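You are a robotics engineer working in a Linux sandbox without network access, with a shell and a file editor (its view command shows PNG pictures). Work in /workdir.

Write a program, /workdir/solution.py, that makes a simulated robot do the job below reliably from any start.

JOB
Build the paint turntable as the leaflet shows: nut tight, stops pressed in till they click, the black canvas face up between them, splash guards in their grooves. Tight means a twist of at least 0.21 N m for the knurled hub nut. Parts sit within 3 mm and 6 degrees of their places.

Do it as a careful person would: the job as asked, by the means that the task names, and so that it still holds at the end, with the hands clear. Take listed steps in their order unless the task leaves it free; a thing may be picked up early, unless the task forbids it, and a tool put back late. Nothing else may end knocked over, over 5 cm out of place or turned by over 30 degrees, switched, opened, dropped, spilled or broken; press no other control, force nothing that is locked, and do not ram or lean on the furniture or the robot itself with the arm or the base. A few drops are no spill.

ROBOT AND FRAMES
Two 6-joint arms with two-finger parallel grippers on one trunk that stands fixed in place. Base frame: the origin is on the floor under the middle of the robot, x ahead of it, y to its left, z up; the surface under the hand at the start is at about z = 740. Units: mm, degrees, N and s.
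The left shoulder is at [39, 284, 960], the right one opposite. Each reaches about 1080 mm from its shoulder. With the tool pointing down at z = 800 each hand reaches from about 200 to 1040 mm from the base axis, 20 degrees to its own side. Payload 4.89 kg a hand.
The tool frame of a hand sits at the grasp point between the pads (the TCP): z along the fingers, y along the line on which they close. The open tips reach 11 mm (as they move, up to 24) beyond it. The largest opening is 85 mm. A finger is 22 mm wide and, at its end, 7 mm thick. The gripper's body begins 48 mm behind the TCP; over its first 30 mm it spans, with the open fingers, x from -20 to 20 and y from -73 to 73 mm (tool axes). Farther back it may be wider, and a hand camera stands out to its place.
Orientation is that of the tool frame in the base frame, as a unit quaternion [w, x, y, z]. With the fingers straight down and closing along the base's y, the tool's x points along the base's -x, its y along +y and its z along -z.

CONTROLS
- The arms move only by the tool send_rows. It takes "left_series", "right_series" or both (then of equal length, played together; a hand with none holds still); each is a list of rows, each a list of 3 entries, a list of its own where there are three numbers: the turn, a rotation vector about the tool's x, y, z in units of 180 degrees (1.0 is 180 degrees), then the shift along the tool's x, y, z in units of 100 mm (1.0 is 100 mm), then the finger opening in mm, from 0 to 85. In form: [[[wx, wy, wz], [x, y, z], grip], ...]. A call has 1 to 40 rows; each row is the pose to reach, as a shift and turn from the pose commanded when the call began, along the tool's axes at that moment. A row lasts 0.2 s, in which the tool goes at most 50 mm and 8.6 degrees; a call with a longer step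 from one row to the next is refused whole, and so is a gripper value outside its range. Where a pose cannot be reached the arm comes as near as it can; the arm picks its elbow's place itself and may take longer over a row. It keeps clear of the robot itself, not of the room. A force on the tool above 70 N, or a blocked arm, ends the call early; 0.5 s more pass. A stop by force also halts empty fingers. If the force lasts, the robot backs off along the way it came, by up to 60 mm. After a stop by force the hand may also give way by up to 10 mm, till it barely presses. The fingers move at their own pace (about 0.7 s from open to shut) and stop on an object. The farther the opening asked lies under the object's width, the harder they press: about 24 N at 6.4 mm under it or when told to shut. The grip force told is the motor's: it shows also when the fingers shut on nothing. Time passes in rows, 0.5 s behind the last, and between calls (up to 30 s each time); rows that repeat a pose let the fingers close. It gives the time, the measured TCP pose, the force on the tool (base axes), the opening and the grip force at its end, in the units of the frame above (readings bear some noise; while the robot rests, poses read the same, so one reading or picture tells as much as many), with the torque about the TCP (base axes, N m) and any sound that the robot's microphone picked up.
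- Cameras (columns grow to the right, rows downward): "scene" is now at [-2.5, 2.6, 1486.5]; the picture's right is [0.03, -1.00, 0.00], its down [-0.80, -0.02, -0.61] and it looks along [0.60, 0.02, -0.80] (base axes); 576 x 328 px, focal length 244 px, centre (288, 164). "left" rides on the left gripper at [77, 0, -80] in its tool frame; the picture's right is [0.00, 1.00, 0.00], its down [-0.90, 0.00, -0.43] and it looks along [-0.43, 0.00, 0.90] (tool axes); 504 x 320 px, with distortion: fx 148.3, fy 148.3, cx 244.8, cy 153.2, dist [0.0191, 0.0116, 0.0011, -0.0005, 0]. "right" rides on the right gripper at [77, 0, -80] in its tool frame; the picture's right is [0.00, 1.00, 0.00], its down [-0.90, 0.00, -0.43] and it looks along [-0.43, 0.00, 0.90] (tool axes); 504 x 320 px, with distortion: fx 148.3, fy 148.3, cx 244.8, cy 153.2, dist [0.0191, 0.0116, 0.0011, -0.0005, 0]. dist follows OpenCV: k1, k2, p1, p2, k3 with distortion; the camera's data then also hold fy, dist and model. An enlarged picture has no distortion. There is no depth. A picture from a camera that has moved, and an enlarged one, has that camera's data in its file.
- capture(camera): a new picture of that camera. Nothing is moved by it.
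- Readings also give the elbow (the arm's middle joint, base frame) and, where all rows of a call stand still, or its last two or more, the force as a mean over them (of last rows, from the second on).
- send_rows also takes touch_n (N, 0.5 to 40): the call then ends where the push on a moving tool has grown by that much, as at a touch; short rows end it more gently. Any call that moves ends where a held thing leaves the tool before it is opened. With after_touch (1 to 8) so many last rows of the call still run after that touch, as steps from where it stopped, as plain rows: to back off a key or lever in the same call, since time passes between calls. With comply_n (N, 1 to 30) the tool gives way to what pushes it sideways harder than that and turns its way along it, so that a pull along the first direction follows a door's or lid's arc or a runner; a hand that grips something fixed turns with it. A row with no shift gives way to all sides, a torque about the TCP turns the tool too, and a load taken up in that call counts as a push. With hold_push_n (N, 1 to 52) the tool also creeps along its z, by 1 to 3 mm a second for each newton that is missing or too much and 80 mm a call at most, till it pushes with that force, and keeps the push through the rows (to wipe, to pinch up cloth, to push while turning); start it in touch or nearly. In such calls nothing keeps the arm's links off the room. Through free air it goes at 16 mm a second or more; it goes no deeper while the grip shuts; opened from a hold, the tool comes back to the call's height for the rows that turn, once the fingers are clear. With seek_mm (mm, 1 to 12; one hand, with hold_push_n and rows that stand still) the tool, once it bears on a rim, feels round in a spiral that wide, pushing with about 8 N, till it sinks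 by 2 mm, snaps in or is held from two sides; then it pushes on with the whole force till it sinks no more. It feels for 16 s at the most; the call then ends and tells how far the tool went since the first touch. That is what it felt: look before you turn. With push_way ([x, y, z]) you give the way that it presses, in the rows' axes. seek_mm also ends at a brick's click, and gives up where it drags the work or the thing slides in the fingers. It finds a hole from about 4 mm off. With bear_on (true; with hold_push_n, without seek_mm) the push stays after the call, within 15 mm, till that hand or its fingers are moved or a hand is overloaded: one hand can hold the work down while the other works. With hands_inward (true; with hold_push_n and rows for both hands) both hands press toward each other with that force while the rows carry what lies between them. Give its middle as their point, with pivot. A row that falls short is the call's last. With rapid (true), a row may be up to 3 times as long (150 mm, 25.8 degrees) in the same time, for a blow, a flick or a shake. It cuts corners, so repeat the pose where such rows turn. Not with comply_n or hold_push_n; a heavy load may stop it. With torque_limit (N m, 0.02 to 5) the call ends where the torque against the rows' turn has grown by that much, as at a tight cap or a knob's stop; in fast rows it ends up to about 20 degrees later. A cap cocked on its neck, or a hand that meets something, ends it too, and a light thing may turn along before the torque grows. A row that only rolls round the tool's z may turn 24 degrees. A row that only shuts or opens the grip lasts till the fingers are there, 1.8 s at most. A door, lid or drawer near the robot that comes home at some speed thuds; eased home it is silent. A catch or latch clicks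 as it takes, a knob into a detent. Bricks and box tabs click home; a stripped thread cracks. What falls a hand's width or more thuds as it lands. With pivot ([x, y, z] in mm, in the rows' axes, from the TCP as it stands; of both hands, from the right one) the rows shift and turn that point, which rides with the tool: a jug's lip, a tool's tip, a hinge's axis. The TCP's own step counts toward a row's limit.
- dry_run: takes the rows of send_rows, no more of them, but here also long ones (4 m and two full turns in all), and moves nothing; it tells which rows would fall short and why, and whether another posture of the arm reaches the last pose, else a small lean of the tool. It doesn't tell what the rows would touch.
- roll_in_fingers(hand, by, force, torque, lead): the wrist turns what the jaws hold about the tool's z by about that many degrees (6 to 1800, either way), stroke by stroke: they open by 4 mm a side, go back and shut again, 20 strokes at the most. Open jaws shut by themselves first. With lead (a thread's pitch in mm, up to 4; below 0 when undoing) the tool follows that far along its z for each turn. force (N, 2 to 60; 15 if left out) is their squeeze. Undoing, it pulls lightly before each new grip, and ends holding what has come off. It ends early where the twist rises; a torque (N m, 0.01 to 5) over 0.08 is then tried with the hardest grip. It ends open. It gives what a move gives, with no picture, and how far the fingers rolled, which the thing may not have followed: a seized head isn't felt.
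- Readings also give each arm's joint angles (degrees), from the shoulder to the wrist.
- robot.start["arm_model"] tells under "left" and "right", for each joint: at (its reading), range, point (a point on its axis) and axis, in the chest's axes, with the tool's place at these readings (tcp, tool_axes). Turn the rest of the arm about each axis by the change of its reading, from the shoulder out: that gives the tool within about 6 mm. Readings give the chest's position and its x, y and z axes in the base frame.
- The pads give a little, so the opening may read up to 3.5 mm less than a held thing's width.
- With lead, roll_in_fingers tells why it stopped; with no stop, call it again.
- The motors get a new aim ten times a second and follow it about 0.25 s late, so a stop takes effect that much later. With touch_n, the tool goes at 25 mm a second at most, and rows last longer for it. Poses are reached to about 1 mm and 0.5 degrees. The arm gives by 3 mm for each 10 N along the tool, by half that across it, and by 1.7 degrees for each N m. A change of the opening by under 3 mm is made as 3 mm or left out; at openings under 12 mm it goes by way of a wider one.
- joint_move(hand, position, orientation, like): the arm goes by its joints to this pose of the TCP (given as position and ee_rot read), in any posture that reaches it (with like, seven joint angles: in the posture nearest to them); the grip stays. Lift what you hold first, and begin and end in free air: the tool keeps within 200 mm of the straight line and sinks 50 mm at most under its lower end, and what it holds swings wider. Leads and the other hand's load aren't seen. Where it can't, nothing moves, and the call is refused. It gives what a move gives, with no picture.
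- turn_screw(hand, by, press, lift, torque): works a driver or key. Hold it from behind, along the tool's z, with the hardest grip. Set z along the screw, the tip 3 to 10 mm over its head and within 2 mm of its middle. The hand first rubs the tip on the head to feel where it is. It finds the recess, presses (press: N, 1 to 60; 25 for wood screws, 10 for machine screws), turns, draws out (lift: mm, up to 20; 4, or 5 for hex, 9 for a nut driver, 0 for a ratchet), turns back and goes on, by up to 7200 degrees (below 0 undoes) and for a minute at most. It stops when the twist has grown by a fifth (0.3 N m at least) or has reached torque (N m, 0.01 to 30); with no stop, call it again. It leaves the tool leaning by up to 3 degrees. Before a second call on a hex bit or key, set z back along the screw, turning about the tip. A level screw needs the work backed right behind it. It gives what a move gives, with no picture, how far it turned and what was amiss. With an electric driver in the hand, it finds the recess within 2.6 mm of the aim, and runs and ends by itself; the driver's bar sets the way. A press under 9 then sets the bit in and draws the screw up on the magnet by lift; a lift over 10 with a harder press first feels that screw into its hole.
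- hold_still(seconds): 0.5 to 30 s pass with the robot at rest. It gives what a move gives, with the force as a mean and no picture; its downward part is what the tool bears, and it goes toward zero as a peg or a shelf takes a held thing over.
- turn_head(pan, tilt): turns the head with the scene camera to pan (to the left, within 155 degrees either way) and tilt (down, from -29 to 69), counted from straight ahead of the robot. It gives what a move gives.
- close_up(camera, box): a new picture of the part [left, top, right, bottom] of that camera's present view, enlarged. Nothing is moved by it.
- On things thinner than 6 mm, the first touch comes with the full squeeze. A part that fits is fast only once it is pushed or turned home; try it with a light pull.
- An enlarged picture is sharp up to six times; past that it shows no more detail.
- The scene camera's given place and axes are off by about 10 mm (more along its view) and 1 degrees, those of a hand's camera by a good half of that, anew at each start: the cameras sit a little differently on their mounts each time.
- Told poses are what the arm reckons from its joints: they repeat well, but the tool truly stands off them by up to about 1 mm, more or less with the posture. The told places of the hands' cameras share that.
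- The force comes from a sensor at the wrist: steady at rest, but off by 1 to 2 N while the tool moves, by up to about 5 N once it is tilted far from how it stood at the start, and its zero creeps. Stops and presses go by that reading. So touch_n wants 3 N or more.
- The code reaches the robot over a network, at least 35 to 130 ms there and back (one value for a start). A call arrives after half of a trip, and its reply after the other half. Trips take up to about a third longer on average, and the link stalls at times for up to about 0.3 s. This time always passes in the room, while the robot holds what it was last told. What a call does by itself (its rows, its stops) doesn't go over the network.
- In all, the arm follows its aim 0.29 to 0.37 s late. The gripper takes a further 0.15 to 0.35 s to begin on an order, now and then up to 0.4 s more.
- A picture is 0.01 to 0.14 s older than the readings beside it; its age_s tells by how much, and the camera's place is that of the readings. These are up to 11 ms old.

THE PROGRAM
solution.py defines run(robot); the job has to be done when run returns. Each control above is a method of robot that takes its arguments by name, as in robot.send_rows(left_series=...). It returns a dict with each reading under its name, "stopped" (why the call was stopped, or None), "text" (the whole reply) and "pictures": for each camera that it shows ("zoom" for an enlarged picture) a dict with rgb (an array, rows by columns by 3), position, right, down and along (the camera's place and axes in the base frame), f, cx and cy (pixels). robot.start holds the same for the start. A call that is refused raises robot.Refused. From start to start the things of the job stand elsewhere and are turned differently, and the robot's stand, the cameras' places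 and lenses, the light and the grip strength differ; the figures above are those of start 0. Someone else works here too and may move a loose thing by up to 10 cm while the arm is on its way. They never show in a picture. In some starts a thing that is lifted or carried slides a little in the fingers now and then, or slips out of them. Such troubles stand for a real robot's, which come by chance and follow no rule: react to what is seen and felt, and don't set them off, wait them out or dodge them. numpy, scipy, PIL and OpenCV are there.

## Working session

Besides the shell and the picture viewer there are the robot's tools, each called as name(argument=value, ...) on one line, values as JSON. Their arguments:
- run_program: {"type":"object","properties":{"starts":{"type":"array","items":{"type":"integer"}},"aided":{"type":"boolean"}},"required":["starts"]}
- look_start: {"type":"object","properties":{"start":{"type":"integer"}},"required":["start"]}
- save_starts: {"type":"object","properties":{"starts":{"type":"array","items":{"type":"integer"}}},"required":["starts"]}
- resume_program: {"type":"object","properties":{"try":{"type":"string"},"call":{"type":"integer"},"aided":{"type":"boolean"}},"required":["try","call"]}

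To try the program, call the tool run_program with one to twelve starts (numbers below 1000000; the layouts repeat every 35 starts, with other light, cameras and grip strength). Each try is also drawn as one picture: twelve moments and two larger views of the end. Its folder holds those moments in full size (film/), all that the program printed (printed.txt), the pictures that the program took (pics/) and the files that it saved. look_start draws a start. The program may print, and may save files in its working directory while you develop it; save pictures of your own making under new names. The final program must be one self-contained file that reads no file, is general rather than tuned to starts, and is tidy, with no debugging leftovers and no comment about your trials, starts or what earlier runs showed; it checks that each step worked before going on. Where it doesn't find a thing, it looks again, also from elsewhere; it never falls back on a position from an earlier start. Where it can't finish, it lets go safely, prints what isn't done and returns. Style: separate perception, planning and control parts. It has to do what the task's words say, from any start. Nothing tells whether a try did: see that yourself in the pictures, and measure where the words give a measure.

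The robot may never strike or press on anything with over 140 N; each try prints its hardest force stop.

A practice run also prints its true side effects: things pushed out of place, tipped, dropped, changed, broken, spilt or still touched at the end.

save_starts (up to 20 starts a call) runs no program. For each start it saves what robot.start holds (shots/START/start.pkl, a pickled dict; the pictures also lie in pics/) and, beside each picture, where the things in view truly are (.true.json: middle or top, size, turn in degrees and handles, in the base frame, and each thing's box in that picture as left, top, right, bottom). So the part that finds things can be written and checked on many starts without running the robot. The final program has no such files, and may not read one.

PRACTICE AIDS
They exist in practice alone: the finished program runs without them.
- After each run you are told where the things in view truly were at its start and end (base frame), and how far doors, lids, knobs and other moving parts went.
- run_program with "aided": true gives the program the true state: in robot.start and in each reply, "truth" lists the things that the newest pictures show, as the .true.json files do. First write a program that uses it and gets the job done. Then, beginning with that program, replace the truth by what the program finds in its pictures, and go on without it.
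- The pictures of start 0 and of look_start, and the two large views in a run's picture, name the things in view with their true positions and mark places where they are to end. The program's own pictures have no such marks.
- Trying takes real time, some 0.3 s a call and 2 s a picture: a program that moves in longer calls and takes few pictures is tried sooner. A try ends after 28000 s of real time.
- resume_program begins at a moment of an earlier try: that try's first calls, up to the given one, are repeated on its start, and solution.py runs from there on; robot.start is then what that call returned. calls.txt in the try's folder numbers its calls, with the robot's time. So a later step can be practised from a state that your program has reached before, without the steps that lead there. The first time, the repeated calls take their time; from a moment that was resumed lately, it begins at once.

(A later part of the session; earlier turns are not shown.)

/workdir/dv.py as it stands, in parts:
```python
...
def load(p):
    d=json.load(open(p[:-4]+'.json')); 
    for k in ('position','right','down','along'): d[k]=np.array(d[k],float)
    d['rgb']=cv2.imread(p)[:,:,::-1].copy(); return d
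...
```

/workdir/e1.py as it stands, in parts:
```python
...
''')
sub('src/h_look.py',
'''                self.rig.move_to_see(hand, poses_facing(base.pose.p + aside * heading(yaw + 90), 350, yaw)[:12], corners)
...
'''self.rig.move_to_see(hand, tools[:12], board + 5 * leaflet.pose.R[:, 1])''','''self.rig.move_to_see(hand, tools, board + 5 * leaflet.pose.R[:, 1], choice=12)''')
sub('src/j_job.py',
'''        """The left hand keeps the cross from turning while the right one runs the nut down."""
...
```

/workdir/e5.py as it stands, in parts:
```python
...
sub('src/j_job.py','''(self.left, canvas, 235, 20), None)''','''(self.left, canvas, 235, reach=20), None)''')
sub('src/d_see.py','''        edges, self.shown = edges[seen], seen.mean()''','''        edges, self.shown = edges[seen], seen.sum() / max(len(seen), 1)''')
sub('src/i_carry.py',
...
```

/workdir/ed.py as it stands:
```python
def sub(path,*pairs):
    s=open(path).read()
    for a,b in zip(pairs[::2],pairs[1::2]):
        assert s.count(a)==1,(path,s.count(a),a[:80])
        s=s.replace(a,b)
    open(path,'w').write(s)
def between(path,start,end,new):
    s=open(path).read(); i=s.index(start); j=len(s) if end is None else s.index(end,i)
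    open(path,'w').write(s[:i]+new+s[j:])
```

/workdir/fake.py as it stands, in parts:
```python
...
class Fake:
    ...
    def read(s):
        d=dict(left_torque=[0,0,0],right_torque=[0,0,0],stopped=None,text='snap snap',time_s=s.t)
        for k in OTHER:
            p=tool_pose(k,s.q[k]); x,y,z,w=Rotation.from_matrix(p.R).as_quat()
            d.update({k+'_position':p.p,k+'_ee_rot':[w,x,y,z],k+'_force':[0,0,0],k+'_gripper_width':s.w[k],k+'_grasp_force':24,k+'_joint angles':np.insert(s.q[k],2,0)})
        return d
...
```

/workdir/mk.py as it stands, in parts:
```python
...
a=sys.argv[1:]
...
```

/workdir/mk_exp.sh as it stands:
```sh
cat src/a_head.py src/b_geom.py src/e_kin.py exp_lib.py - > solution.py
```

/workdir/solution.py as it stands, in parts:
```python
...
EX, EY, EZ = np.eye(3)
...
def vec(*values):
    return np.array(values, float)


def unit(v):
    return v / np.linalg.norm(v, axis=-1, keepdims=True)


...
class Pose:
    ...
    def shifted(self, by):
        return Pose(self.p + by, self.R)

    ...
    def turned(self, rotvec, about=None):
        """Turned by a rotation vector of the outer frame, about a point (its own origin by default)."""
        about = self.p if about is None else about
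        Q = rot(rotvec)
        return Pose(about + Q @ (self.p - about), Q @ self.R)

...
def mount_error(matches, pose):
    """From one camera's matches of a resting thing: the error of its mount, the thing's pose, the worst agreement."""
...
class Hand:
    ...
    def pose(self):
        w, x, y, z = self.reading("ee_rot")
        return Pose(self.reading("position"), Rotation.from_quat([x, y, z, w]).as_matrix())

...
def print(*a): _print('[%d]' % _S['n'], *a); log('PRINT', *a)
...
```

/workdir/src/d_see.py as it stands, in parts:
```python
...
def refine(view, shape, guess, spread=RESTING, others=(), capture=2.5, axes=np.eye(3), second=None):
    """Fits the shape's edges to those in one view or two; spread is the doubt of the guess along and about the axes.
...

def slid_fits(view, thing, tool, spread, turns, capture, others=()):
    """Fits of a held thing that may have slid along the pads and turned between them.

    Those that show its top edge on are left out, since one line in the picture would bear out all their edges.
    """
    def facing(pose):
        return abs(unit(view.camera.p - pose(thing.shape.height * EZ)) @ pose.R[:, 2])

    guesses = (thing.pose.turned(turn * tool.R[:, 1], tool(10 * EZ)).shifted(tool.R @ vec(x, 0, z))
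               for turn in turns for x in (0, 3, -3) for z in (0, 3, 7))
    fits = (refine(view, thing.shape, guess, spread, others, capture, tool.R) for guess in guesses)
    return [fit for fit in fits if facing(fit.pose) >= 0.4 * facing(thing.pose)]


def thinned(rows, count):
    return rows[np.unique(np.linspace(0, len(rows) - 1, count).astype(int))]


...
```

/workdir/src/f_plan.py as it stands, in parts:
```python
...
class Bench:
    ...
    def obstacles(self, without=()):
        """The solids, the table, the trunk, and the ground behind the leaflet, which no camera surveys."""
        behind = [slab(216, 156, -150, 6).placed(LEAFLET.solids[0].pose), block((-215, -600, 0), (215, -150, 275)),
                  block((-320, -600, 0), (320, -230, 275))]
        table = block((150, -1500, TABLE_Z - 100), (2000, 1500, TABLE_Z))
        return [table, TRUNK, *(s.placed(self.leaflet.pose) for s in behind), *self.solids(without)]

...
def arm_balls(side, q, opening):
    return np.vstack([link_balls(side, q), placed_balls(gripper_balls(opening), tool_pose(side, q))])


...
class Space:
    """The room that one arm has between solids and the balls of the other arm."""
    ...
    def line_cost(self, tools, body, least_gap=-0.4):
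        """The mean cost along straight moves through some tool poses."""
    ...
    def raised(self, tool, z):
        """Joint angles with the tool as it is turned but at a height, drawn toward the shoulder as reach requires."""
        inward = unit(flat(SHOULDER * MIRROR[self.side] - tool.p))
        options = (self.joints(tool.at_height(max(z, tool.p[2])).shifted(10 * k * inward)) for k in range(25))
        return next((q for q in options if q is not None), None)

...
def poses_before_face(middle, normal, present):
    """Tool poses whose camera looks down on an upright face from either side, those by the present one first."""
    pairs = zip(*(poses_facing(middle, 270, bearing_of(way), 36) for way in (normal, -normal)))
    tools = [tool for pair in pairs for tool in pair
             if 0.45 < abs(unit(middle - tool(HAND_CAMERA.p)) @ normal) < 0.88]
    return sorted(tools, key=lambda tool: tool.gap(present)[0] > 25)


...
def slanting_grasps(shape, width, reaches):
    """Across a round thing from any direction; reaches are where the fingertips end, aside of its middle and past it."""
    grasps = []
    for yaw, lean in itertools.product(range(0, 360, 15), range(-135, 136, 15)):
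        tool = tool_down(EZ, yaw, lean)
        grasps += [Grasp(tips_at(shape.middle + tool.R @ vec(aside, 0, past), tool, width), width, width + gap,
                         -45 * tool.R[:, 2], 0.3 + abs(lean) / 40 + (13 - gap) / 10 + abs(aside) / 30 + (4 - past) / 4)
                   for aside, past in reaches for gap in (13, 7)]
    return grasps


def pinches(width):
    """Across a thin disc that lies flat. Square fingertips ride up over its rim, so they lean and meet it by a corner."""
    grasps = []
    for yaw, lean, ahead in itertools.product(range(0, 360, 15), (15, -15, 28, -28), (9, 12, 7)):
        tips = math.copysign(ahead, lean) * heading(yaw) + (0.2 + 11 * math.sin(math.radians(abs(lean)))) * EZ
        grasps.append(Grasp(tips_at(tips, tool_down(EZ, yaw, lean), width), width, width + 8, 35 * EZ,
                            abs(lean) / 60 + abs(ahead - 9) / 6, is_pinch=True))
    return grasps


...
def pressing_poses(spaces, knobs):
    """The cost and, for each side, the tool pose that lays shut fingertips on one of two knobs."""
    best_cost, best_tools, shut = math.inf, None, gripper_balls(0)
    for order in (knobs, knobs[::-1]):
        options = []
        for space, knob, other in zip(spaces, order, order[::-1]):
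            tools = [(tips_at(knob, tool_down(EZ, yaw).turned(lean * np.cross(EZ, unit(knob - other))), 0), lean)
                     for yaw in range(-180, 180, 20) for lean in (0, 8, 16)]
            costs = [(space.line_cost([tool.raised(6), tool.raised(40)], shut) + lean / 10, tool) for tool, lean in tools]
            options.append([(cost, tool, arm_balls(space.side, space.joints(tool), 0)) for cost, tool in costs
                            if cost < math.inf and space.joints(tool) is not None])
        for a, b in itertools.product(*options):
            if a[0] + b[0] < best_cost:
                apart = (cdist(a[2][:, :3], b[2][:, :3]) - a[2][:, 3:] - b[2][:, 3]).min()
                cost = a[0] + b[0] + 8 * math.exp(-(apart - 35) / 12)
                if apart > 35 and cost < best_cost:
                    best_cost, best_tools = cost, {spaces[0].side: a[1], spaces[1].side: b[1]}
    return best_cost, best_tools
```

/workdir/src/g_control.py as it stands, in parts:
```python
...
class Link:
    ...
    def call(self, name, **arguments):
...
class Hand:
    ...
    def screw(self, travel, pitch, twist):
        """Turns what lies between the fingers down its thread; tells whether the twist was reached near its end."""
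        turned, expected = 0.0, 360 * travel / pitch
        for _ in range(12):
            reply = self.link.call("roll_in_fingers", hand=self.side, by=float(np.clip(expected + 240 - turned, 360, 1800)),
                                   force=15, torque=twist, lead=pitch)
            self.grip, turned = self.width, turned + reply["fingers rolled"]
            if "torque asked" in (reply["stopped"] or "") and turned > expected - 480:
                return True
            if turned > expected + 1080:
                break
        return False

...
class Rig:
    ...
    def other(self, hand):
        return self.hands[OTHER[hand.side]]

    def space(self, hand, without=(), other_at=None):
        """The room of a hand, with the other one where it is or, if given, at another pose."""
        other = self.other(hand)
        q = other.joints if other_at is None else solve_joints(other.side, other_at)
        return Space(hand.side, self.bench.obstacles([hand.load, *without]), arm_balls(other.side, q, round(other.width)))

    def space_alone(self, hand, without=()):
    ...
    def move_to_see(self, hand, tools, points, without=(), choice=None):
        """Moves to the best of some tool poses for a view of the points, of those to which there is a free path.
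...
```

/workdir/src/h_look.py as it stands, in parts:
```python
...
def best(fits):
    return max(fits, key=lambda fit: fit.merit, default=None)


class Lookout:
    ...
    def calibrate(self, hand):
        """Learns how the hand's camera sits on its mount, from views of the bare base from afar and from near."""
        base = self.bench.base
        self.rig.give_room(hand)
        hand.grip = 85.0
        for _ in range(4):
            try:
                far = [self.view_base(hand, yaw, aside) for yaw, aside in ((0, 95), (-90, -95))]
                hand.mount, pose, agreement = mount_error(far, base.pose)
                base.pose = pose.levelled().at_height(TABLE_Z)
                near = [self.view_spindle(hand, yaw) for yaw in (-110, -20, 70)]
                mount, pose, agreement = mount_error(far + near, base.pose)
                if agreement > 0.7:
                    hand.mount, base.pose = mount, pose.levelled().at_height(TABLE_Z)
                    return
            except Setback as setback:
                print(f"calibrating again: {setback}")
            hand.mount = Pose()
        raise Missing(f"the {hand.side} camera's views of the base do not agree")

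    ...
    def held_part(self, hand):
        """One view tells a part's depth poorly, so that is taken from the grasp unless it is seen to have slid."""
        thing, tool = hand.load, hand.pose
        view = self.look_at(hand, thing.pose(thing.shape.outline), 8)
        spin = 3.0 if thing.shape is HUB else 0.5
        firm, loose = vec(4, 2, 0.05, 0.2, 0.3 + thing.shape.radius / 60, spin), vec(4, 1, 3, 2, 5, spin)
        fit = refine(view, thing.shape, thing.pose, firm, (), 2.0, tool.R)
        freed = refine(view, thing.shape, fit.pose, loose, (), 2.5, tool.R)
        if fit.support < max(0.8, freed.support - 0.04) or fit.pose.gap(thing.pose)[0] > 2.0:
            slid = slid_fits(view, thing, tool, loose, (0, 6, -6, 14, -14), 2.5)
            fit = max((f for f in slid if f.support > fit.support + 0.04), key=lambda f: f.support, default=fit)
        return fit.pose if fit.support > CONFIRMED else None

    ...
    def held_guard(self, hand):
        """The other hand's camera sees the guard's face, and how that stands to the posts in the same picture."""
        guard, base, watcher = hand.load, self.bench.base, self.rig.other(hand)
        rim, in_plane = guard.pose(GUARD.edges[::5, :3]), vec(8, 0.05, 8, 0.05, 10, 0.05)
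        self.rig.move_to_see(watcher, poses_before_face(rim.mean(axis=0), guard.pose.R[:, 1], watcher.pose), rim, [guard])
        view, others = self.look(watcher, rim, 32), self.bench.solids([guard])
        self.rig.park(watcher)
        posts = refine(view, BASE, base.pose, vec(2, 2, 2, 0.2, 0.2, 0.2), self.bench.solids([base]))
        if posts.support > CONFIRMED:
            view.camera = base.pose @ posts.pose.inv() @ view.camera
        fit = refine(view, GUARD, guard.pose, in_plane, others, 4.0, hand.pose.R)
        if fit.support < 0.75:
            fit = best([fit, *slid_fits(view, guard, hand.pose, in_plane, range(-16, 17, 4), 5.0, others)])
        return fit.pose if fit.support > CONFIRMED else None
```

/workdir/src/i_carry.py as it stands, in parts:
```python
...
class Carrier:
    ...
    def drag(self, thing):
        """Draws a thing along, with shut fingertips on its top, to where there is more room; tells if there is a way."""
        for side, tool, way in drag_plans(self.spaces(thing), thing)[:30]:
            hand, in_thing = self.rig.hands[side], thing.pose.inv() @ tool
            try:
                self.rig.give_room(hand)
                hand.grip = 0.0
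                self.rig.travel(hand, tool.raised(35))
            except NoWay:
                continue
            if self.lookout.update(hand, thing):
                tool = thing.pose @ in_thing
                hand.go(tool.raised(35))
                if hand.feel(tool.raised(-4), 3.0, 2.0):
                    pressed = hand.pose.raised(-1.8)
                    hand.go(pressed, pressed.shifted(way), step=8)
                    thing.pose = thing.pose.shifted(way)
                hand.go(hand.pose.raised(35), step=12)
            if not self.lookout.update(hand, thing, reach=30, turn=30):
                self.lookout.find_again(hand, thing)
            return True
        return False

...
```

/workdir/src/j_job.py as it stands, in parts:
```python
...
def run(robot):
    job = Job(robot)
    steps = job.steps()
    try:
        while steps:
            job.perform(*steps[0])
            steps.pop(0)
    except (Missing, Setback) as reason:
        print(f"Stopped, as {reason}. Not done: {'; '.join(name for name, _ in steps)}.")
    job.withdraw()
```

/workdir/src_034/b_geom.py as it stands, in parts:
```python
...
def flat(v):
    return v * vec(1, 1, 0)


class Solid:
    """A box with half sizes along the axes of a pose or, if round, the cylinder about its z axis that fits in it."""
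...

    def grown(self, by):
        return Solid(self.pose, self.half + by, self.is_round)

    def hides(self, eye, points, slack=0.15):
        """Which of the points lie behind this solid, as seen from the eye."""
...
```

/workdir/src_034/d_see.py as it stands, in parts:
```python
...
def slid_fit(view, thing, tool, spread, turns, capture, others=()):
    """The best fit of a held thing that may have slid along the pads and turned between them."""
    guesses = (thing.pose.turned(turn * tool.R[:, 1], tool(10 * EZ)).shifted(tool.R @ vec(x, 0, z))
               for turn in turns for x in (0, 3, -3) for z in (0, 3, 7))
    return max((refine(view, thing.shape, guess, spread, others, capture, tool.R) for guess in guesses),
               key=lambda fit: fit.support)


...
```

```bash
cd /workdir && python3 - <<'EOF'
from ed import *
between('src/d_see.py','def slid_fits(','def thinned(','''def slid_fit(fit, thing, tool, spread, turns, capture, others=()):
    """A clearly better fit of a held thing that may have slid and turned between the pads, or else the given one.

    Fits that show its top edge on are left out, since one line in the picture would bear out all their edges.
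    """
    def facing(pose):
        return abs(unit(view.camera.p - pose(thing.shape.height * EZ)) @ pose.R[:, 2])

    view = fit.match.view
    guesses = (thing.pose.turned(turn * tool.R[:, 1], tool(10 * EZ)).shifted(tool.R @ vec(x, 0, z))
               for turn in turns for x in (0, 3, -3) for z in (0, 3, 7))
    fits = (refine(view, thing.shape, guess, spread, others, capture, tool.R) for guess in guesses)
    better = [f for f in fits if f.support > fit.support + 0.04 and facing(f.pose) >= 0.4 * facing(thing.pose)]
    return max(better, key=lambda f: f.support, default=fit)


''')
sub('src/h_look.py',
'''            slid = slid_fits(view, thing, tool, loose, (0, 6, -6, 14, -14), 2.5)
            fit = max((f for f in slid if f.support > fit.support + 0.04), key=lambda f: f.support, default=fit)
''','''            fit = slid_fit(fit, thing, tool, loose, (0, 6, -6, 14, -14), 2.5)
''',
'''best([fit, *slid_fits(view, guard, hand.pose, in_plane, range(-16, 17, 4), 5.0, others)])''','''slid_fit(fit, guard, hand.pose, in_plane, range(-16, 17, 4), 5.0, others)''')
EOF
python3 mk.py final; awk 'length>120{print FILENAME": "FNR": "length}' src/*.py; python3 -m pyflakes solution.py 2>&1 | head; python3 - <<'EOF'
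import ast,re,collections
s=open('/workdir/solution.py').read(); t=ast.parse(s)
names=set()
for n in ast.walk(t):
    if isinstance(n,(ast.FunctionDef,ast.ClassDef)): names.add(n.name)
    if isinstance(n,ast.Name) and isinstance(n.ctx,ast.Store): names.add(n.id)
    if isinstance(n,ast.Attribute) and isinstance(n.ctx,ast.Store): names.add(n.attr)
    if isinstance(n,ast.arg): names.add(n.arg)
print([n for n in names if len(re.findall(r'\b'+n+r'\b',s))<2])
# unused locals / args
for f in ast.walk(t):
    if isinstance(f,ast.FunctionDef):
        loads={n.id for n in ast.walk(f) if isinstance(n,ast.Name) and isinstance(n.ctx,ast.Load)}
        st={n.id for n in ast.walk(f) if isinstance(n,ast.Name) and isinstance(n.ctx,ast.Store)}|{a.arg for a in f.args.args}
        u=st-loads-{'_','self'}
        if u: print(f.name,u)
EOF
```

```text
src/f_plan.py: 303: 121
src/f_plan.py: 314: 122
src/f_plan.py: 518: 122
src/g_control.py: 199: 124
src/g_control.py: 230: 122
src/h_look.py: 372: 122
src/i_carry.py: 117: 121
python3.13: No module named pyflakes
['__matmul__', '__call__', 'run', 'grown']
```

```bash
cd /workdir && python3 - <<'EOF'
from ed import *
sub('src/b_geom.py','''    def grown(self, by):
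        return Solid(self.pose, self.half + by, self.is_round)

''','')
sub('src/f_plan.py',
'''"""Across a round thing from any direction; reaches are where the fingertips end, aside of its middle and past it."""''',
'''"""Across a round thing from any direction; reaches are where the fingertips end, aside and past its middle."""''',
'''"""Across a thin disc that lies flat. Square fingertips ride up over its rim, so they lean and meet it by a corner."""''',
'''"""Across a thin, flat disc. Square fingertips ride up over its rim, so they lean and meet it by a corner."""''',
'''            costs = [(space.line_cost([tool.raised(6), tool.raised(40)], shut) + lean / 10, tool) for tool, lean in tools]
''','''            costs = [(space.line_cost([t.raised(6), t.raised(40)], shut) + lean / 10, t) for t, lean in tools]
''')
sub('src/g_control.py',
'''            reply = self.link.call("roll_in_fingers", hand=self.side, by=float(np.clip(expected + 240 - turned, 360, 1800)),
                                   force=15, torque=twist, lead=pitch)
''','''            more = float(np.clip(expected + 240 - turned, 360, 1800))
            reply = self.link.call("roll_in_fingers", hand=self.side, by=more, force=15, torque=twist, lead=pitch)
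''',
'''        return Space(hand.side, self.bench.obstacles([hand.load, *without]), arm_balls(other.side, q, round(other.width)))
''','''        other_arm = arm_balls(other.side, q, round(other.width))
        return Space(hand.side, self.bench.obstacles([hand.load, *without]), other_arm)
''')
sub('src/h_look.py',
'''        self.rig.move_to_see(watcher, poses_before_face(rim.mean(axis=0), guard.pose.R[:, 1], watcher.pose), rim, [guard])
''','''        tools = poses_before_face(rim.mean(axis=0), guard.pose.R[:, 1], watcher.pose)
        self.rig.move_to_see(watcher, tools, rim, [guard])
''',
'''                hand.mount, pose, agreement = mount_error(far, base.pose)
''','''                hand.mount, pose, _ = mount_error(far, base.pose)
''')
sub('src/i_carry.py',
'''"""Draws a thing along, with shut fingertips on its top, to where there is more room; tells if there is a way."""''',
'''"""Draws a thing by shut fingertips on its top to where there is more room; tells whether there is a way."""''')
EOF
python3 mk.py final; awk 'length>120{print FILENAME": "FNR": "length}' src/*.py; grep -n "grown" *.py | grep -v "^solution" | head -3; (timeout 560 python3 fake.py 0 8 > f0.txt 2>&1 & timeout 560 python3 fake.py 9 15 > f1.txt 2>&1; wait); cat f0.txt f1.txt; grep -n "^# \|^\"\"\"" solution.py | head -60; wc solution.py; grep -n -i "truth\|start \|trial\|debug\|open(" solution.py
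```

```text
0 23+3 22+3 21+3 34+3 24+2 29+3 20+3 27+2 85+9 34+9 79+12 25+1 168+10 | total 596+61
8 23+3 30+2 32+3 20+2 52+7 29+3 22+3 27+1 88+6 33+8 78+15 24+1 171+11 | total 636+67
9 23+3 23+8 31+3 33+3 25+2 30+4 22+3 28+1 89+11 35+7 82+12 25+1 175+10 | total 627+68
15 22+3 31+3 32+2 22+3 23+2 20+2 21+2 28+1 86+7 34+7 79+13 24+1 165+10 | total 594+57
1:"""Builds the paint turntable of the leaflet with two arms and their hand cameras.
5:"""
19:# ======================================================================================
20:# Geometry
21:# ======================================================================================
176:# ======================================================================================
177:# The kit: each shape has its origin in the middle of its foot
178:# ======================================================================================
354:# ======================================================================================
355:# Perception: finding the kit's shapes in pictures
356:# ======================================================================================
364:# hue and its tolerance, range of saturation, range of brightness against that of the picture
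682:# ======================================================================================
683:# Planning: the arms' kinematics and clearances
684:# ======================================================================================
793:# ======================================================================================
794:# Planning: the bench as it is known, free paths, grasps and viewpoints
795:# ======================================================================================
1157:# where a fingertip is set on a thing to draw it along, and how far it may be drawn
1320:# ======================================================================================
1321:# Control: the hands
1322:# ======================================================================================
1610:# ======================================================================================
1611:# Perception with the moving cameras
1612:# ======================================================================================
1614:# how many there are of each part, and how high over the table each stands in its holder
1992:# ======================================================================================
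1993:# Control: taking things and setting them on their seats
1994:# ======================================================================================
1996:# offsets tried when a thing does not go in: away from the hand's camera, across that, and about the upright
2221:# ======================================================================================
2222:# The job, step by step as the leaflet shows it
2223:# ======================================================================================
  2504  14913 124886 solution.py
196:    return np.c_[start + t[:, None] * way, np.tile(unit(way), (count, 1))]
2208:        tool, start = place @ hand.hold.inv(), seat.entry + 1.5
2214:            tool, start = hand.pose.at_height(tool.p[2]), hand.pose.p[2] - tool.p[2] - 3
```

```bash
cd /workdir && python3 - <<'EOF'
from ed import *
sub('src/j_job.py','''    except (Missing, Setback) as reason:
''','''    except Exception as reason:  # whatever went wrong, the hands have to let go and come away
''')
EOF
python3 mk.py final; cp solution.py sol_036.py; rm -rf src_036; cp -r src src_036; tail -14 solution.py
```

```text
            except Setback as setback:
                print(f"The {hand.side} hand stays where it is: {setback}.")


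def run(robot):
    job = Job(robot)
    steps = job.steps()
    try:
        while steps:
            job.perform(*steps[0])
            steps.pop(0)
    except Exception as reason:  # whatever went wrong, the hands have to let go and come away
        print(f"Stopped, as {reason}. Not done: {'; '.join(name for name, _ in steps)}.")
    job.withdraw()
```

run_program(starts=[20,21,22,23])

```text
start 20: the program ran to its end; ended at 1075 s after 417 calls; force stops 0; side effects: none; picture: runs/036_start20/film.png
truly, at the start (base frame, mm): turntable base middle [652.0, 162.0, 783.0], turned -89.0 degrees; wide washer middle [841.0, 221.0, 759.0], turned 180.0 degrees; wide washer middle [841.0, 149.0, 759.0], turned 180.0 degrees; thrust bearing middle [463.0, 133.0, 745.0], turned 139.0 degrees; turntable hub middle [380.0, -232.0, 768.0], turned -32.0 degrees; orange cross arm middle [1002.0, 79.0, 747.0], turned -176.0 degrees; green cross arm middle [973.0, -77.0, 747.0], turned -77.0 degrees; black primed canvas middle [975.0, 170.0, 789.0], turned 180.0 degrees; splash guard middle [360.0, 47.0, 793.0], turned 180.0 degrees; splash guard middle [360.0, 12.0, 793.0], turned 180.0 degrees; splash guard middle [360.0, -23.0, 793.0], turned 180.0 degrees; splash guard middle [360.0, -58.0, 793.0], turned 180.0 degrees; knurled hub nut middle [264.0, 99.0, 747.0], turned -176.0 degrees; canvas stop middle [446.0, 235.0, 761.0], turned 180.0 degrees; canvas stop middle [392.0, 235.0, 761.0], turned 180.0 degrees; canvas stop middle [338.0, 235.0, 761.0], turned 180.0 degrees
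truly, at the end (base frame, mm): turntable base middle [652.0, 162.0, 783.0], turned -89.0 degrees; wide washer middle [652.0, 162.0, 809.0], turned -180.0 degrees; thrust bearing middle [653.0, 162.0, 764.0], turned -178.0 degrees; orange cross arm middle [653.0, 162.0, 801.0], turned 180.0 degrees; green cross arm middle [652.0, 162.0, 801.0], turned -92.0 degrees; black primed canvas middle [653.0, 161.0, 827.0], turned 179.0 degrees; splash guard middle [656.0, 39.0, 804.0], turned -178.0 degrees; splash guard middle [530.0, 159.0, 804.0], turned 91.0 degrees; splash guard middle [649.0, 284.0, 804.0], turned -179.0 degrees; splash guard middle [774.0, 166.0, 804.0], turned 91.0 degrees; canvas stop middle [734.0, 162.0, 815.0], turned 163.0 degrees; canvas stop middle [571.0, 162.0, 815.0], turned 178.0 degrees; canvas stop middle [649.0, 81.0, 815.0], turned 88.0 degrees; canvas stop middle [655.0, 243.0, 815.0], turned 178.0 degrees; scrap tray middle [440.0, -610.0, 755.0], turned 0.0 degrees
splash guard: what the left hand held slipped out

start 21: the program ran to its end; ended at 1096 s after 411 calls; force stops 0; side effects: none; picture: runs/036_start21/film.png
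truly, at the start (base frame, mm): turntable base middle [655.0, -10.0, 783.0], turned -180.0 degrees; wide washer middle [841.0, 121.0, 759.0], turned 180.0 degrees; wide washer middle [841.0, 49.0, 759.0], turned 180.0 degrees; thrust bearing middle [551.0, 165.0, 745.0], turned -168.0 degrees; turntable hub middle [350.0, -262.0, 768.0], turned -93.0 degrees; orange cross arm middle [947.0, -76.0, 747.0], turned -172.0 degrees; green cross arm middle [982.0, -170.0, 747.0], turned -160.0 degrees; black primed canvas middle [975.0, 70.0, 789.0], turned -180.0 degrees; splash guard middle [360.0, -53.0, 793.0], turned -180.0 degrees; splash guard middle [360.0, -87.0, 793.0], turned -180.0 degrees; splash guard middle [360.0, -123.0, 793.0], turned -180.0 degrees; splash guard middle [360.0, -157.0, 793.0], turned -180.0 degrees; knurled hub nut middle [282.0, 50.0, 747.0], turned -168.0 degrees; canvas stop middle [446.0, 135.0, 761.0], turned -180.0 degrees; canvas stop middle [392.0, 135.0, 761.0], turned -180.0 degrees; canvas stop middle [338.0, 135.0, 761.0], turned -180.0 degrees
truly, at the end (base frame, mm): turntable base middle [655.0, -10.0, 783.0], turned 180.0 degrees; wide washer middle [655.0, -10.0, 809.0], turned -165.0 degrees; thrust bearing middle [655.0, -10.0, 764.0], turned -136.0 degrees; orange cross arm middle [655.0, -10.0, 801.0], turned 178.0 degrees; green cross arm middle [655.0, -10.0, 801.0], turned -91.0 degrees; black primed canvas middle [656.0, -10.0, 827.0], turned 179.0 degrees; splash guard middle [654.0, -133.0, 804.0], turned 180.0 degrees; splash guard middle [533.0, -10.0, 804.0], turned -90.0 degrees; splash guard middle [655.0, 113.0, 804.0], turned 180.0 degrees; splash guard middle [778.0, -11.0, 804.0], turned -90.0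 degrees; canvas stop middle [736.0, -13.0, 815.0], turned 177.0 degrees; canvas stop middle [574.0, -7.0, 815.0], turned 178.0 degrees; canvas stop middle [656.0, 71.0, 815.0], turned 89.0 degrees; canvas stop middle [654.0, -91.0, 815.0], turned 89.0 degrees

start 22: the program ran to its end; ended at 1112 s after 428 calls; force stops 0; side effects: none; picture: runs/036_start22/film.png
truly, at the start (base frame, mm): turntable base middle [655.0, -10.0, 783.0], turned 180.0 degrees; wide washer middle [841.0, 121.0, 759.0], turned 180.0 degrees; wide washer middle [841.0, 49.0, 759.0], turned 180.0 degrees; thrust bearing middle [623.0, 184.0, 745.0], turned 132.0 degrees; turntable hub middle [311.0, -244.0, 768.0], turned -20.0 degrees; orange cross arm middle [955.0, -47.0, 747.0], turned -6.0 degrees; green cross arm middle [954.0, -132.0, 747.0], turned -10.0 degrees; black primed canvas middle [975.0, 70.0, 789.0], turned 180.0 degrees; splash guard middle [360.0, -53.0, 793.0], turned 180.0 degrees; splash guard middle [360.0, -88.0, 793.0], turned 180.0 degrees; splash guard middle [360.0, -123.0, 793.0], turned 180.0 degrees; splash guard middle [360.0, -158.0, 793.0], turned 180.0 degrees; knurled hub nut middle [321.0, 32.0, 747.0], turned 179.0 degrees; canvas stop middle [446.0, 135.0, 761.0], turned 180.0 degrees; canvas stop middle [392.0, 135.0, 761.0], turned 180.0 degrees; canvas stop middle [338.0, 135.0, 761.0], turned 180.0 degrees
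truly, at the end (base frame, mm): turntable base middle [655.0, -10.0, 783.0], turned 180.0 degrees; wide washer middle [655.0, -11.0, 809.0], turned -165.0 degrees; thrust bearing middle [655.0, -11.0, 764.0], turned 151.0 degrees; orange cross arm middle [655.0, -10.0, 801.0], turned -2.0 degrees; green cross arm middle [655.0, -10.0, 801.0], turned -91.0 degrees; black primed canvas middle [655.0, -11.0, 827.0], turned 179.0 degrees; splash guard middle [656.0, -133.0, 804.0], turned 180.0 degrees; splash guard middle [532.0, -10.0, 804.0], turned -90.0 degrees; splash guard middle [655.0, 112.0, 804.0], turned -180.0 degrees; splash guard middle [778.0, -11.0, 804.0], turned -90.0 degrees; canvas stop middle [736.0, -14.0, 815.0], turned 177.0 degrees; canvas stop middle [574.0, -7.0, 815.0], turned 177.0 degrees; canvas stop middle [654.0, -91.0, 815.0], turned 90.0 degrees; canvas stop middle [656.0, 71.0, 815.0], turned 90.0 degrees

start 23: the simulator could not run this start; take another
```

View /workdir/runs/036_start20/film.png

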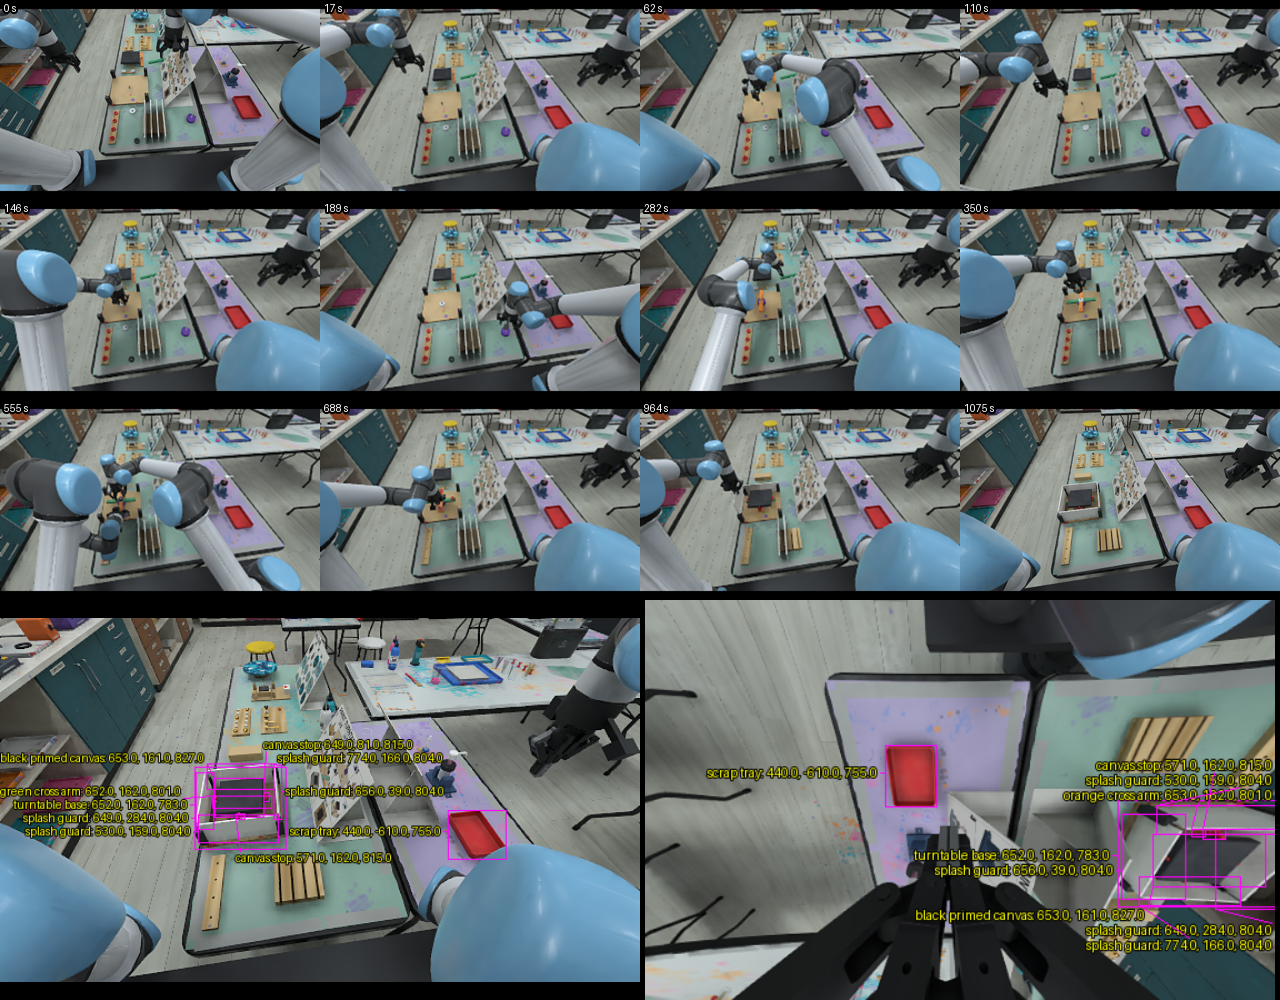

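```bash
cd /workdir; for s in 20 21 22; do echo "== $s"; cat runs/036_start$s/printed.txt; grep -B1 roll_in runs/036_start$s/calls.txt; ls runs/036_start$s; done; ls runs/036_start20/film | head -20; ls runs/036_start20/pics | tail -5
```

```text
== 20
splash guard: what the left hand held slipped out
174 382.8 s send_rows
175 450.6 s roll_in_fingers
176 517.2 s roll_in_fingers
177 555.1 s roll_in_fingers
calls.txt
film
film.png
pics
printed.txt
solution.py
== 21
172 394.1 s send_rows
173 463.5 s roll_in_fingers
174 530.0 s roll_in_fingers
175 567.9 s roll_in_fingers
calls.txt
film
film.png
pics
printed.txt
solution.py
== 22
173 376.1 s send_rows
174 444.6 s roll_in_fingers
175 510.9 s roll_in_fingers
176 548.7 s roll_in_fingers
calls.txt
film
film.png
pics
printed.txt
solution.py
00_0s.png
01_17s.png
02_62s.png
03_110s.png
04_146s.png
05_189s.png
06_282s.png
07_350s.png
08_555s.png
09_688s.png
10_964s.png
11_1075s.png
448_zoom.png
452_zoom.json
452_zoom.png
463_zoom.json
463_zoom.png
```

```bash
cd /workdir && grep -l -i "scrap" shots/*/pics/*.true.json 2>/dev/null | head -30; python3 - <<'EOF'
import json,glob,collections
c=collections.Counter()
for f in glob.glob('/workdir/shots/*/pics/*.true.json'):
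    d=json.load(open(f)); d=d if isinstance(d,list) else d.get('things',d)
    for t in d: c[t['name'] if isinstance(t,dict) else t]+=1
print(c)
EOF
```

```text
Counter({'splash guard': 228, 'canvas stop': 177, 'wide washer': 108, 'turntable base': 57, 'thrust bearing': 57, 'turntable hub': 57, 'orange cross arm': 57, 'green cross arm': 57, 'black primed canvas': 57, 'knurled hub nut': 57})
```

View /workdir/runs/036_start21/film.png

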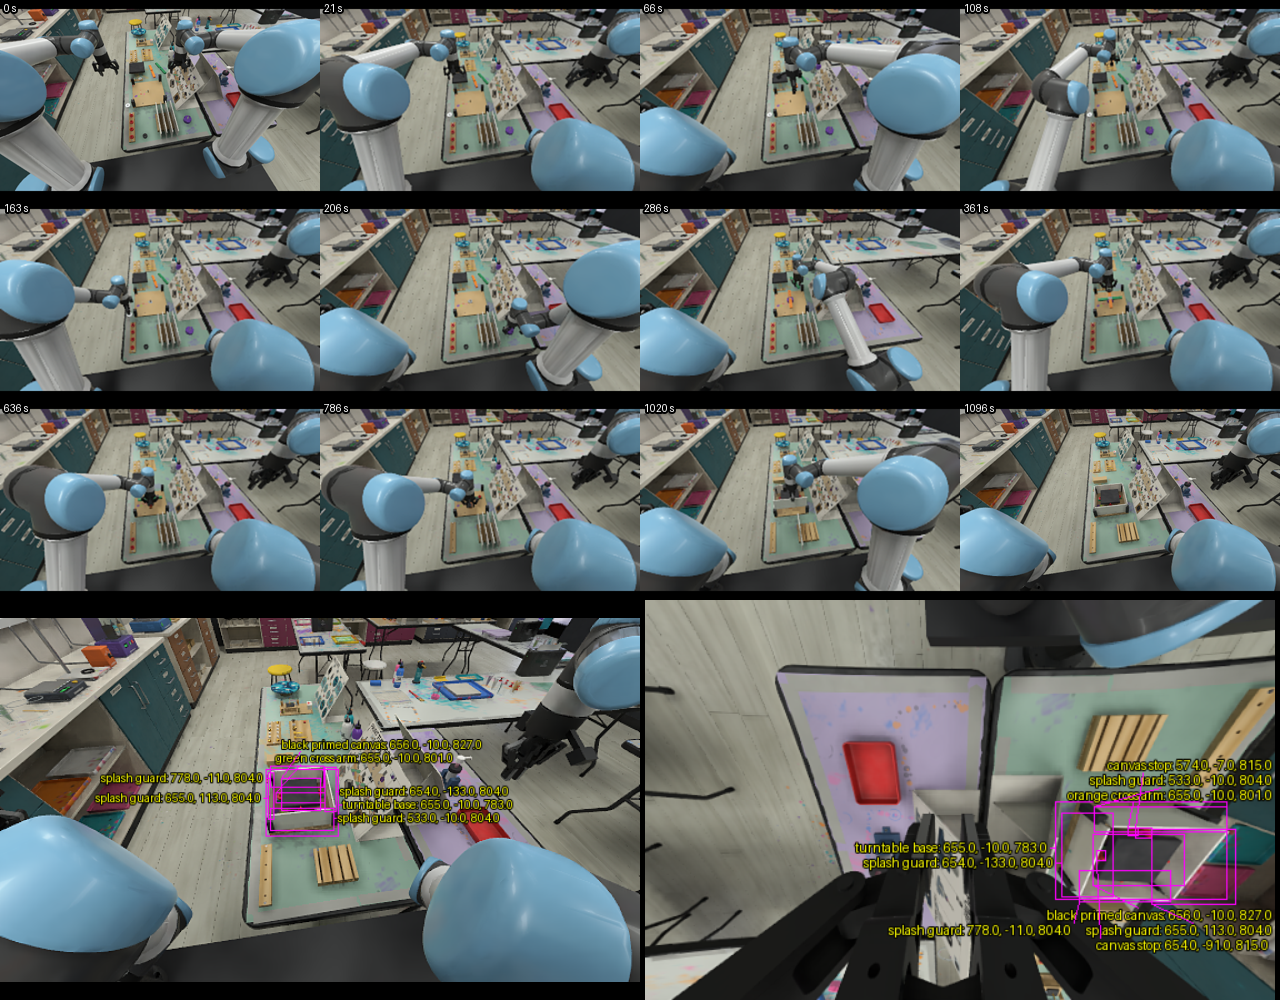

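run_program(starts=[24,25,26,27])

```text
start 24: the program ran to its end; ended at 258 s after 102 calls; force stops 0; side effects: none; picture: runs/037_start24/film.png
truly, at the start (base frame, mm): turntable base middle [655.0, -10.0, 783.0], turned 180.0 degrees; wide washer middle [841.0, 121.0, 759.0], turned 180.0 degrees; wide washer middle [841.0, 49.0, 759.0], turned 180.0 degrees; thrust bearing middle [384.0, 40.0, 745.0], turned 106.0 degrees; turntable hub middle [464.0, 34.0, 768.0], turned 174.0 degrees; orange cross arm middle [1015.0, -74.0, 747.0], turned 0.0 degrees; green cross arm middle [1054.0, -226.0, 747.0], turned 6.0 degrees; black primed canvas middle [975.0, 70.0, 789.0], turned 180.0 degrees; splash guard middle [360.0, -53.0, 793.0], turned 180.0 degrees; splash guard middle [360.0, -88.0, 793.0], turned 180.0 degrees; splash guard middle [360.0, -123.0, 793.0], turned 180.0 degrees; splash guard middle [360.0, -158.0, 793.0], turned 180.0 degrees; knurled hub nut middle [285.0, 35.0, 747.0], turned 100.0 degrees; canvas stop middle [446.0, 135.0, 761.0], turned 180.0 degrees; canvas stop middle [392.0, 135.0, 761.0], turned 180.0 degrees; canvas stop middle [338.0, 135.0, 761.0], turned 180.0 degrees
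truly, at the end (base frame, mm): turntable base middle [655.0, -10.0, 783.0], turned 180.0 degrees; wide washer middle [841.0, 121.0, 759.0], turned 180.0 degrees; wide washer middle [655.0, -10.0, 758.0], turned 165.0 degrees; thrust bearing middle [655.0, -10.0, 764.0], turned 121.0 degrees; turntable hub middle [655.0, -10.0, 798.0], turned 91.0 degrees; orange cross arm middle [656.0, -11.0, 801.0], turned 0.0 degrees; green cross arm middle [1054.0, -226.0, 747.0], turned 6.0 degrees; black primed canvas middle [975.0, 70.0, 789.0], turned 180.0 degrees; splash guard middle [360.0, -53.0, 793.0], turned 180.0 degrees; splash guard middle [360.0, -88.0, 793.0], turned 180.0 degrees; splash guard middle [360.0, -123.0, 793.0], turned 180.0 degrees; splash guard middle [360.0, -158.0, 793.0], turned 180.0 degrees; knurled hub nut middle [285.0, 35.0, 747.0], turned 100.0 degrees; canvas stop middle [446.0, 135.0, 761.0], turned 180.0 degrees; canvas stop middle [392.0, 135.0, 761.0], turned 180.0 degrees; canvas stop middle [338.0, 135.0, 761.0], turned 180.0 degrees
Stopped, as no hand can get at the green cross arm. Not done: lay the green arm across it; lay on the second washer; put on the nut; tighten the nut; put in the stops; press the stops home; lay in the canvas; square the cross to the base; put in the splash guards.

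start 25: the program ran to its end; ended at 1116 s after 422 calls; force stops 0; side effects: none; picture: runs/037_start25/film.png
truly, at the start (base frame, mm): turntable base middle [639.0, -25.0, 783.0], turned -175.0 degrees; wide washer middle [841.0, 121.0, 759.0], turned 180.0 degrees; wide washer middle [841.0, 49.0, 759.0], turned 180.0 degrees; thrust bearing middle [365.0, -6.0, 745.0], turned -160.0 degrees; turntable hub middle [442.0, 38.0, 768.0], turned 165.0 degrees; orange cross arm middle [918.0, -56.0, 747.0], turned -164.0 degrees; green cross arm middle [994.0, -133.0, 747.0], turned -179.0 degrees; black primed canvas middle [975.0, 70.0, 789.0], turned 180.0 degrees; splash guard middle [360.0, -53.0, 793.0], turned 180.0 degrees; splash guard middle [360.0, -88.0, 793.0], turned 180.0 degrees; splash guard middle [360.0, -123.0, 793.0], turned 180.0 degrees; splash guard middle [360.0, -158.0, 793.0], turned 180.0 degrees; knurled hub nut middle [284.0, 36.0, 747.0], turned -12.0 degrees; canvas stop middle [446.0, 135.0, 761.0], turned 180.0 degrees; canvas stop middle [392.0, 135.0, 761.0], turned 180.0 degrees; canvas stop middle [338.0, 135.0, 761.0], turned 180.0 degrees
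truly, at the end (base frame, mm): turntable base middle [639.0, -25.0, 783.0], turned -175.0 degrees; wide washer middle [640.0, -26.0, 809.0], turned 111.0 degrees; wide washer middle [639.0, -25.0, 758.0], turned 170.0 degrees; thrust bearing middle [639.0, -25.0, 764.0], turned -100.0 degrees; turntable hub middle [639.0, -26.0, 798.0], turned 94.0 degrees; orange cross arm middle [639.0, -26.0, 801.0], turned -175.0 degrees; green cross arm middle [639.0, -25.0, 801.0], turned 95.0 degrees; black primed canvas middle [639.0, -24.0, 827.0], turned -175.0 degrees; splash guard middle [649.0, -148.0, 804.0], turned -175.0 degrees; splash guard middle [517.0, -36.0, 804.0], turned -85.0 degrees; splash guard middle [629.0, 96.0, 804.0], turned -175.0 degrees; splash guard middle [762.0, -15.0, 804.0], turned -85.0 degrees; canvas stop middle [720.0, -19.0, 815.0], turned -175.0 degrees; canvas stop middle [559.0, -33.0, 815.0], turned -174.0 degrees; canvas stop middle [647.0, -106.0, 815.0], turned 95.0 degrees; canvas stop middle [632.0, 55.0, 815.0], turned 96.0 degrees

start 26: the program ran to its end; ended at 1119 s after 432 calls; force stops 0; side effects: none; picture: runs/037_start26/film.png
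truly, at the start (base frame, mm): turntable base middle [657.0, -35.0, 783.0], turned -180.0 degrees; wide washer middle [841.0, 71.0, 759.0], turned 180.0 degrees; wide washer middle [841.0, -1.0, 759.0], turned 180.0 degrees; thrust bearing middle [446.0, 8.0, 745.0], turned 97.0 degrees; turntable hub middle [358.0, -16.0, 768.0], turned -179.0 degrees; orange cross arm middle [921.0, 140.0, 747.0], turned 178.0 degrees; green cross arm middle [979.0, -179.0, 747.0], turned 172.0 degrees; black primed canvas middle [975.0, 20.0, 789.0], turned -180.0 degrees; splash guard middle [360.0, -103.0, 793.0], turned -180.0 degrees; splash guard middle [360.0, -137.0, 793.0], turned -180.0 degrees; splash guard middle [360.0, -173.0, 793.0], turned -180.0 degrees; splash guard middle [360.0, -207.0, 793.0], turned -180.0 degrees; knurled hub nut middle [274.0, 23.0, 747.0], turned 173.0 degrees; canvas stop middle [446.0, 85.0, 761.0], turned -180.0 degrees; canvas stop middle [392.0, 85.0, 761.0], turned -180.0 degrees; canvas stop middle [338.0, 85.0, 761.0], turned -180.0 degrees
truly, at the end (base frame, mm): turntable base middle [657.0, -35.0, 783.0], turned -180.0 degrees; wide washer middle [657.0, -36.0, 809.0], turned 179.0 degrees; wide washer middle [657.0, -35.0, 758.0], turned 165.0 degrees; thrust bearing middle [657.0, -35.0, 764.0], turned 106.0 degrees; orange cross arm middle [657.0, -35.0, 801.0], turned 178.0 degrees; green cross arm middle [657.0, -36.0, 801.0], turned -91.0 degrees; black primed canvas middle [658.0, -35.0, 827.0], turned 180.0 degrees; splash guard middle [658.0, -157.0, 804.0], turned -180.0 degrees; splash guard middle [535.0, -36.0, 804.0], turned -90.0 degrees; splash guard middle [656.0, 88.0, 804.0], turned -180.0 degrees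; splash guard middle [780.0, -35.0, 804.0], turned -90.0 degrees; canvas stop middle [738.0, -38.0, 815.0], turned 178.0 degrees; canvas stop middle [575.0, -33.0, 815.0], turned 178.0 degrees; canvas stop middle [659.0, 46.0, 815.0], turned 90.0 degrees; canvas stop middle [655.0, -117.0, 815.0], turned 89.0 degrees
hub: what the left hand held slipped out

start 27: the program ran to its end; ended at 1454 s after 587 calls; force stops 0; side effects: none; picture: runs/037_start27/film.png
truly, at the start (base frame, mm): turntable base middle [705.0, 90.0, 783.0], turned 180.0 degrees; wide washer middle [891.0, 221.0, 759.0], turned 180.0 degrees; thrust bearing middle [580.0, 271.0, 745.0], turned 79.0 degrees; turntable hub middle [485.0, 119.0, 768.0], turned 133.0 degrees; orange cross arm middle [974.0, 49.0, 747.0], turned 174.0 degrees; green cross arm middle [951.0, -101.0, 747.0], turned -156.0 degrees; black primed canvas middle [1025.0, 170.0, 789.0], turned 180.0 degrees; splash guard middle [410.0, 47.0, 793.0], turned 180.0 degrees; splash guard middle [410.0, 12.0, 793.0], turned 180.0 degrees; splash guard middle [410.0, -23.0, 793.0], turned 180.0 degrees; splash guard middle [410.0, -58.0, 793.0], turned 180.0 degrees; knurled hub nut middle [358.0, 113.0, 747.0], turned 155.0 degrees; canvas stop middle [496.0, 235.0, 761.0], turned 180.0 degrees; canvas stop middle [442.0, 235.0, 761.0], turned 180.0 degrees; canvas stop middle [388.0, 235.0, 761.0], turned 180.0 degrees; canvas stop middle [334.0, 235.0, 761.0], turned 180.0 degrees
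truly, at the end (base frame, mm): turntable base middle [705.0, 90.0, 783.0], turned -180.0 degrees; wide washer middle [705.0, 89.0, 809.0], turned -165.0 degrees; thrust bearing middle [705.0, 89.0, 764.0], turned 2.0 degrees; turntable hub middle [705.0, 89.0, 798.0], turned 178.0 degrees; orange cross arm middle [705.0, 89.0, 801.0], turned 178.0 degrees; green cross arm middle [705.0, 89.0, 801.0], turned 90.0 degrees; black primed canvas middle [705.0, 90.0, 827.0], turned 180.0 degrees; splash guard middle [706.0, -33.0, 804.0], turned -180.0 degrees; splash guard middle [582.0, 89.0, 804.0], turned 90.0 degrees; splash guard middle [705.0, 212.0, 804.0], turned -180.0 degrees; splash guard middle [828.0, 90.0, 804.0], turned 90.0 degrees; canvas stop middle [786.0, 86.0, 815.0], turned -165.0 degrees; canvas stop middle [624.0, 91.0, 815.0], turned 178.0 degrees; canvas stop middle [705.0, 8.0, 815.0], turned 89.0 degrees; canvas stop middle [706.0, 170.0, 815.0], turned 147.0 degrees; scrap tray middle [490.0, -610.0, 755.0], turned 0.0 degrees
stop: what the left hand held slipped out
stop: what the left hand held slipped out
```

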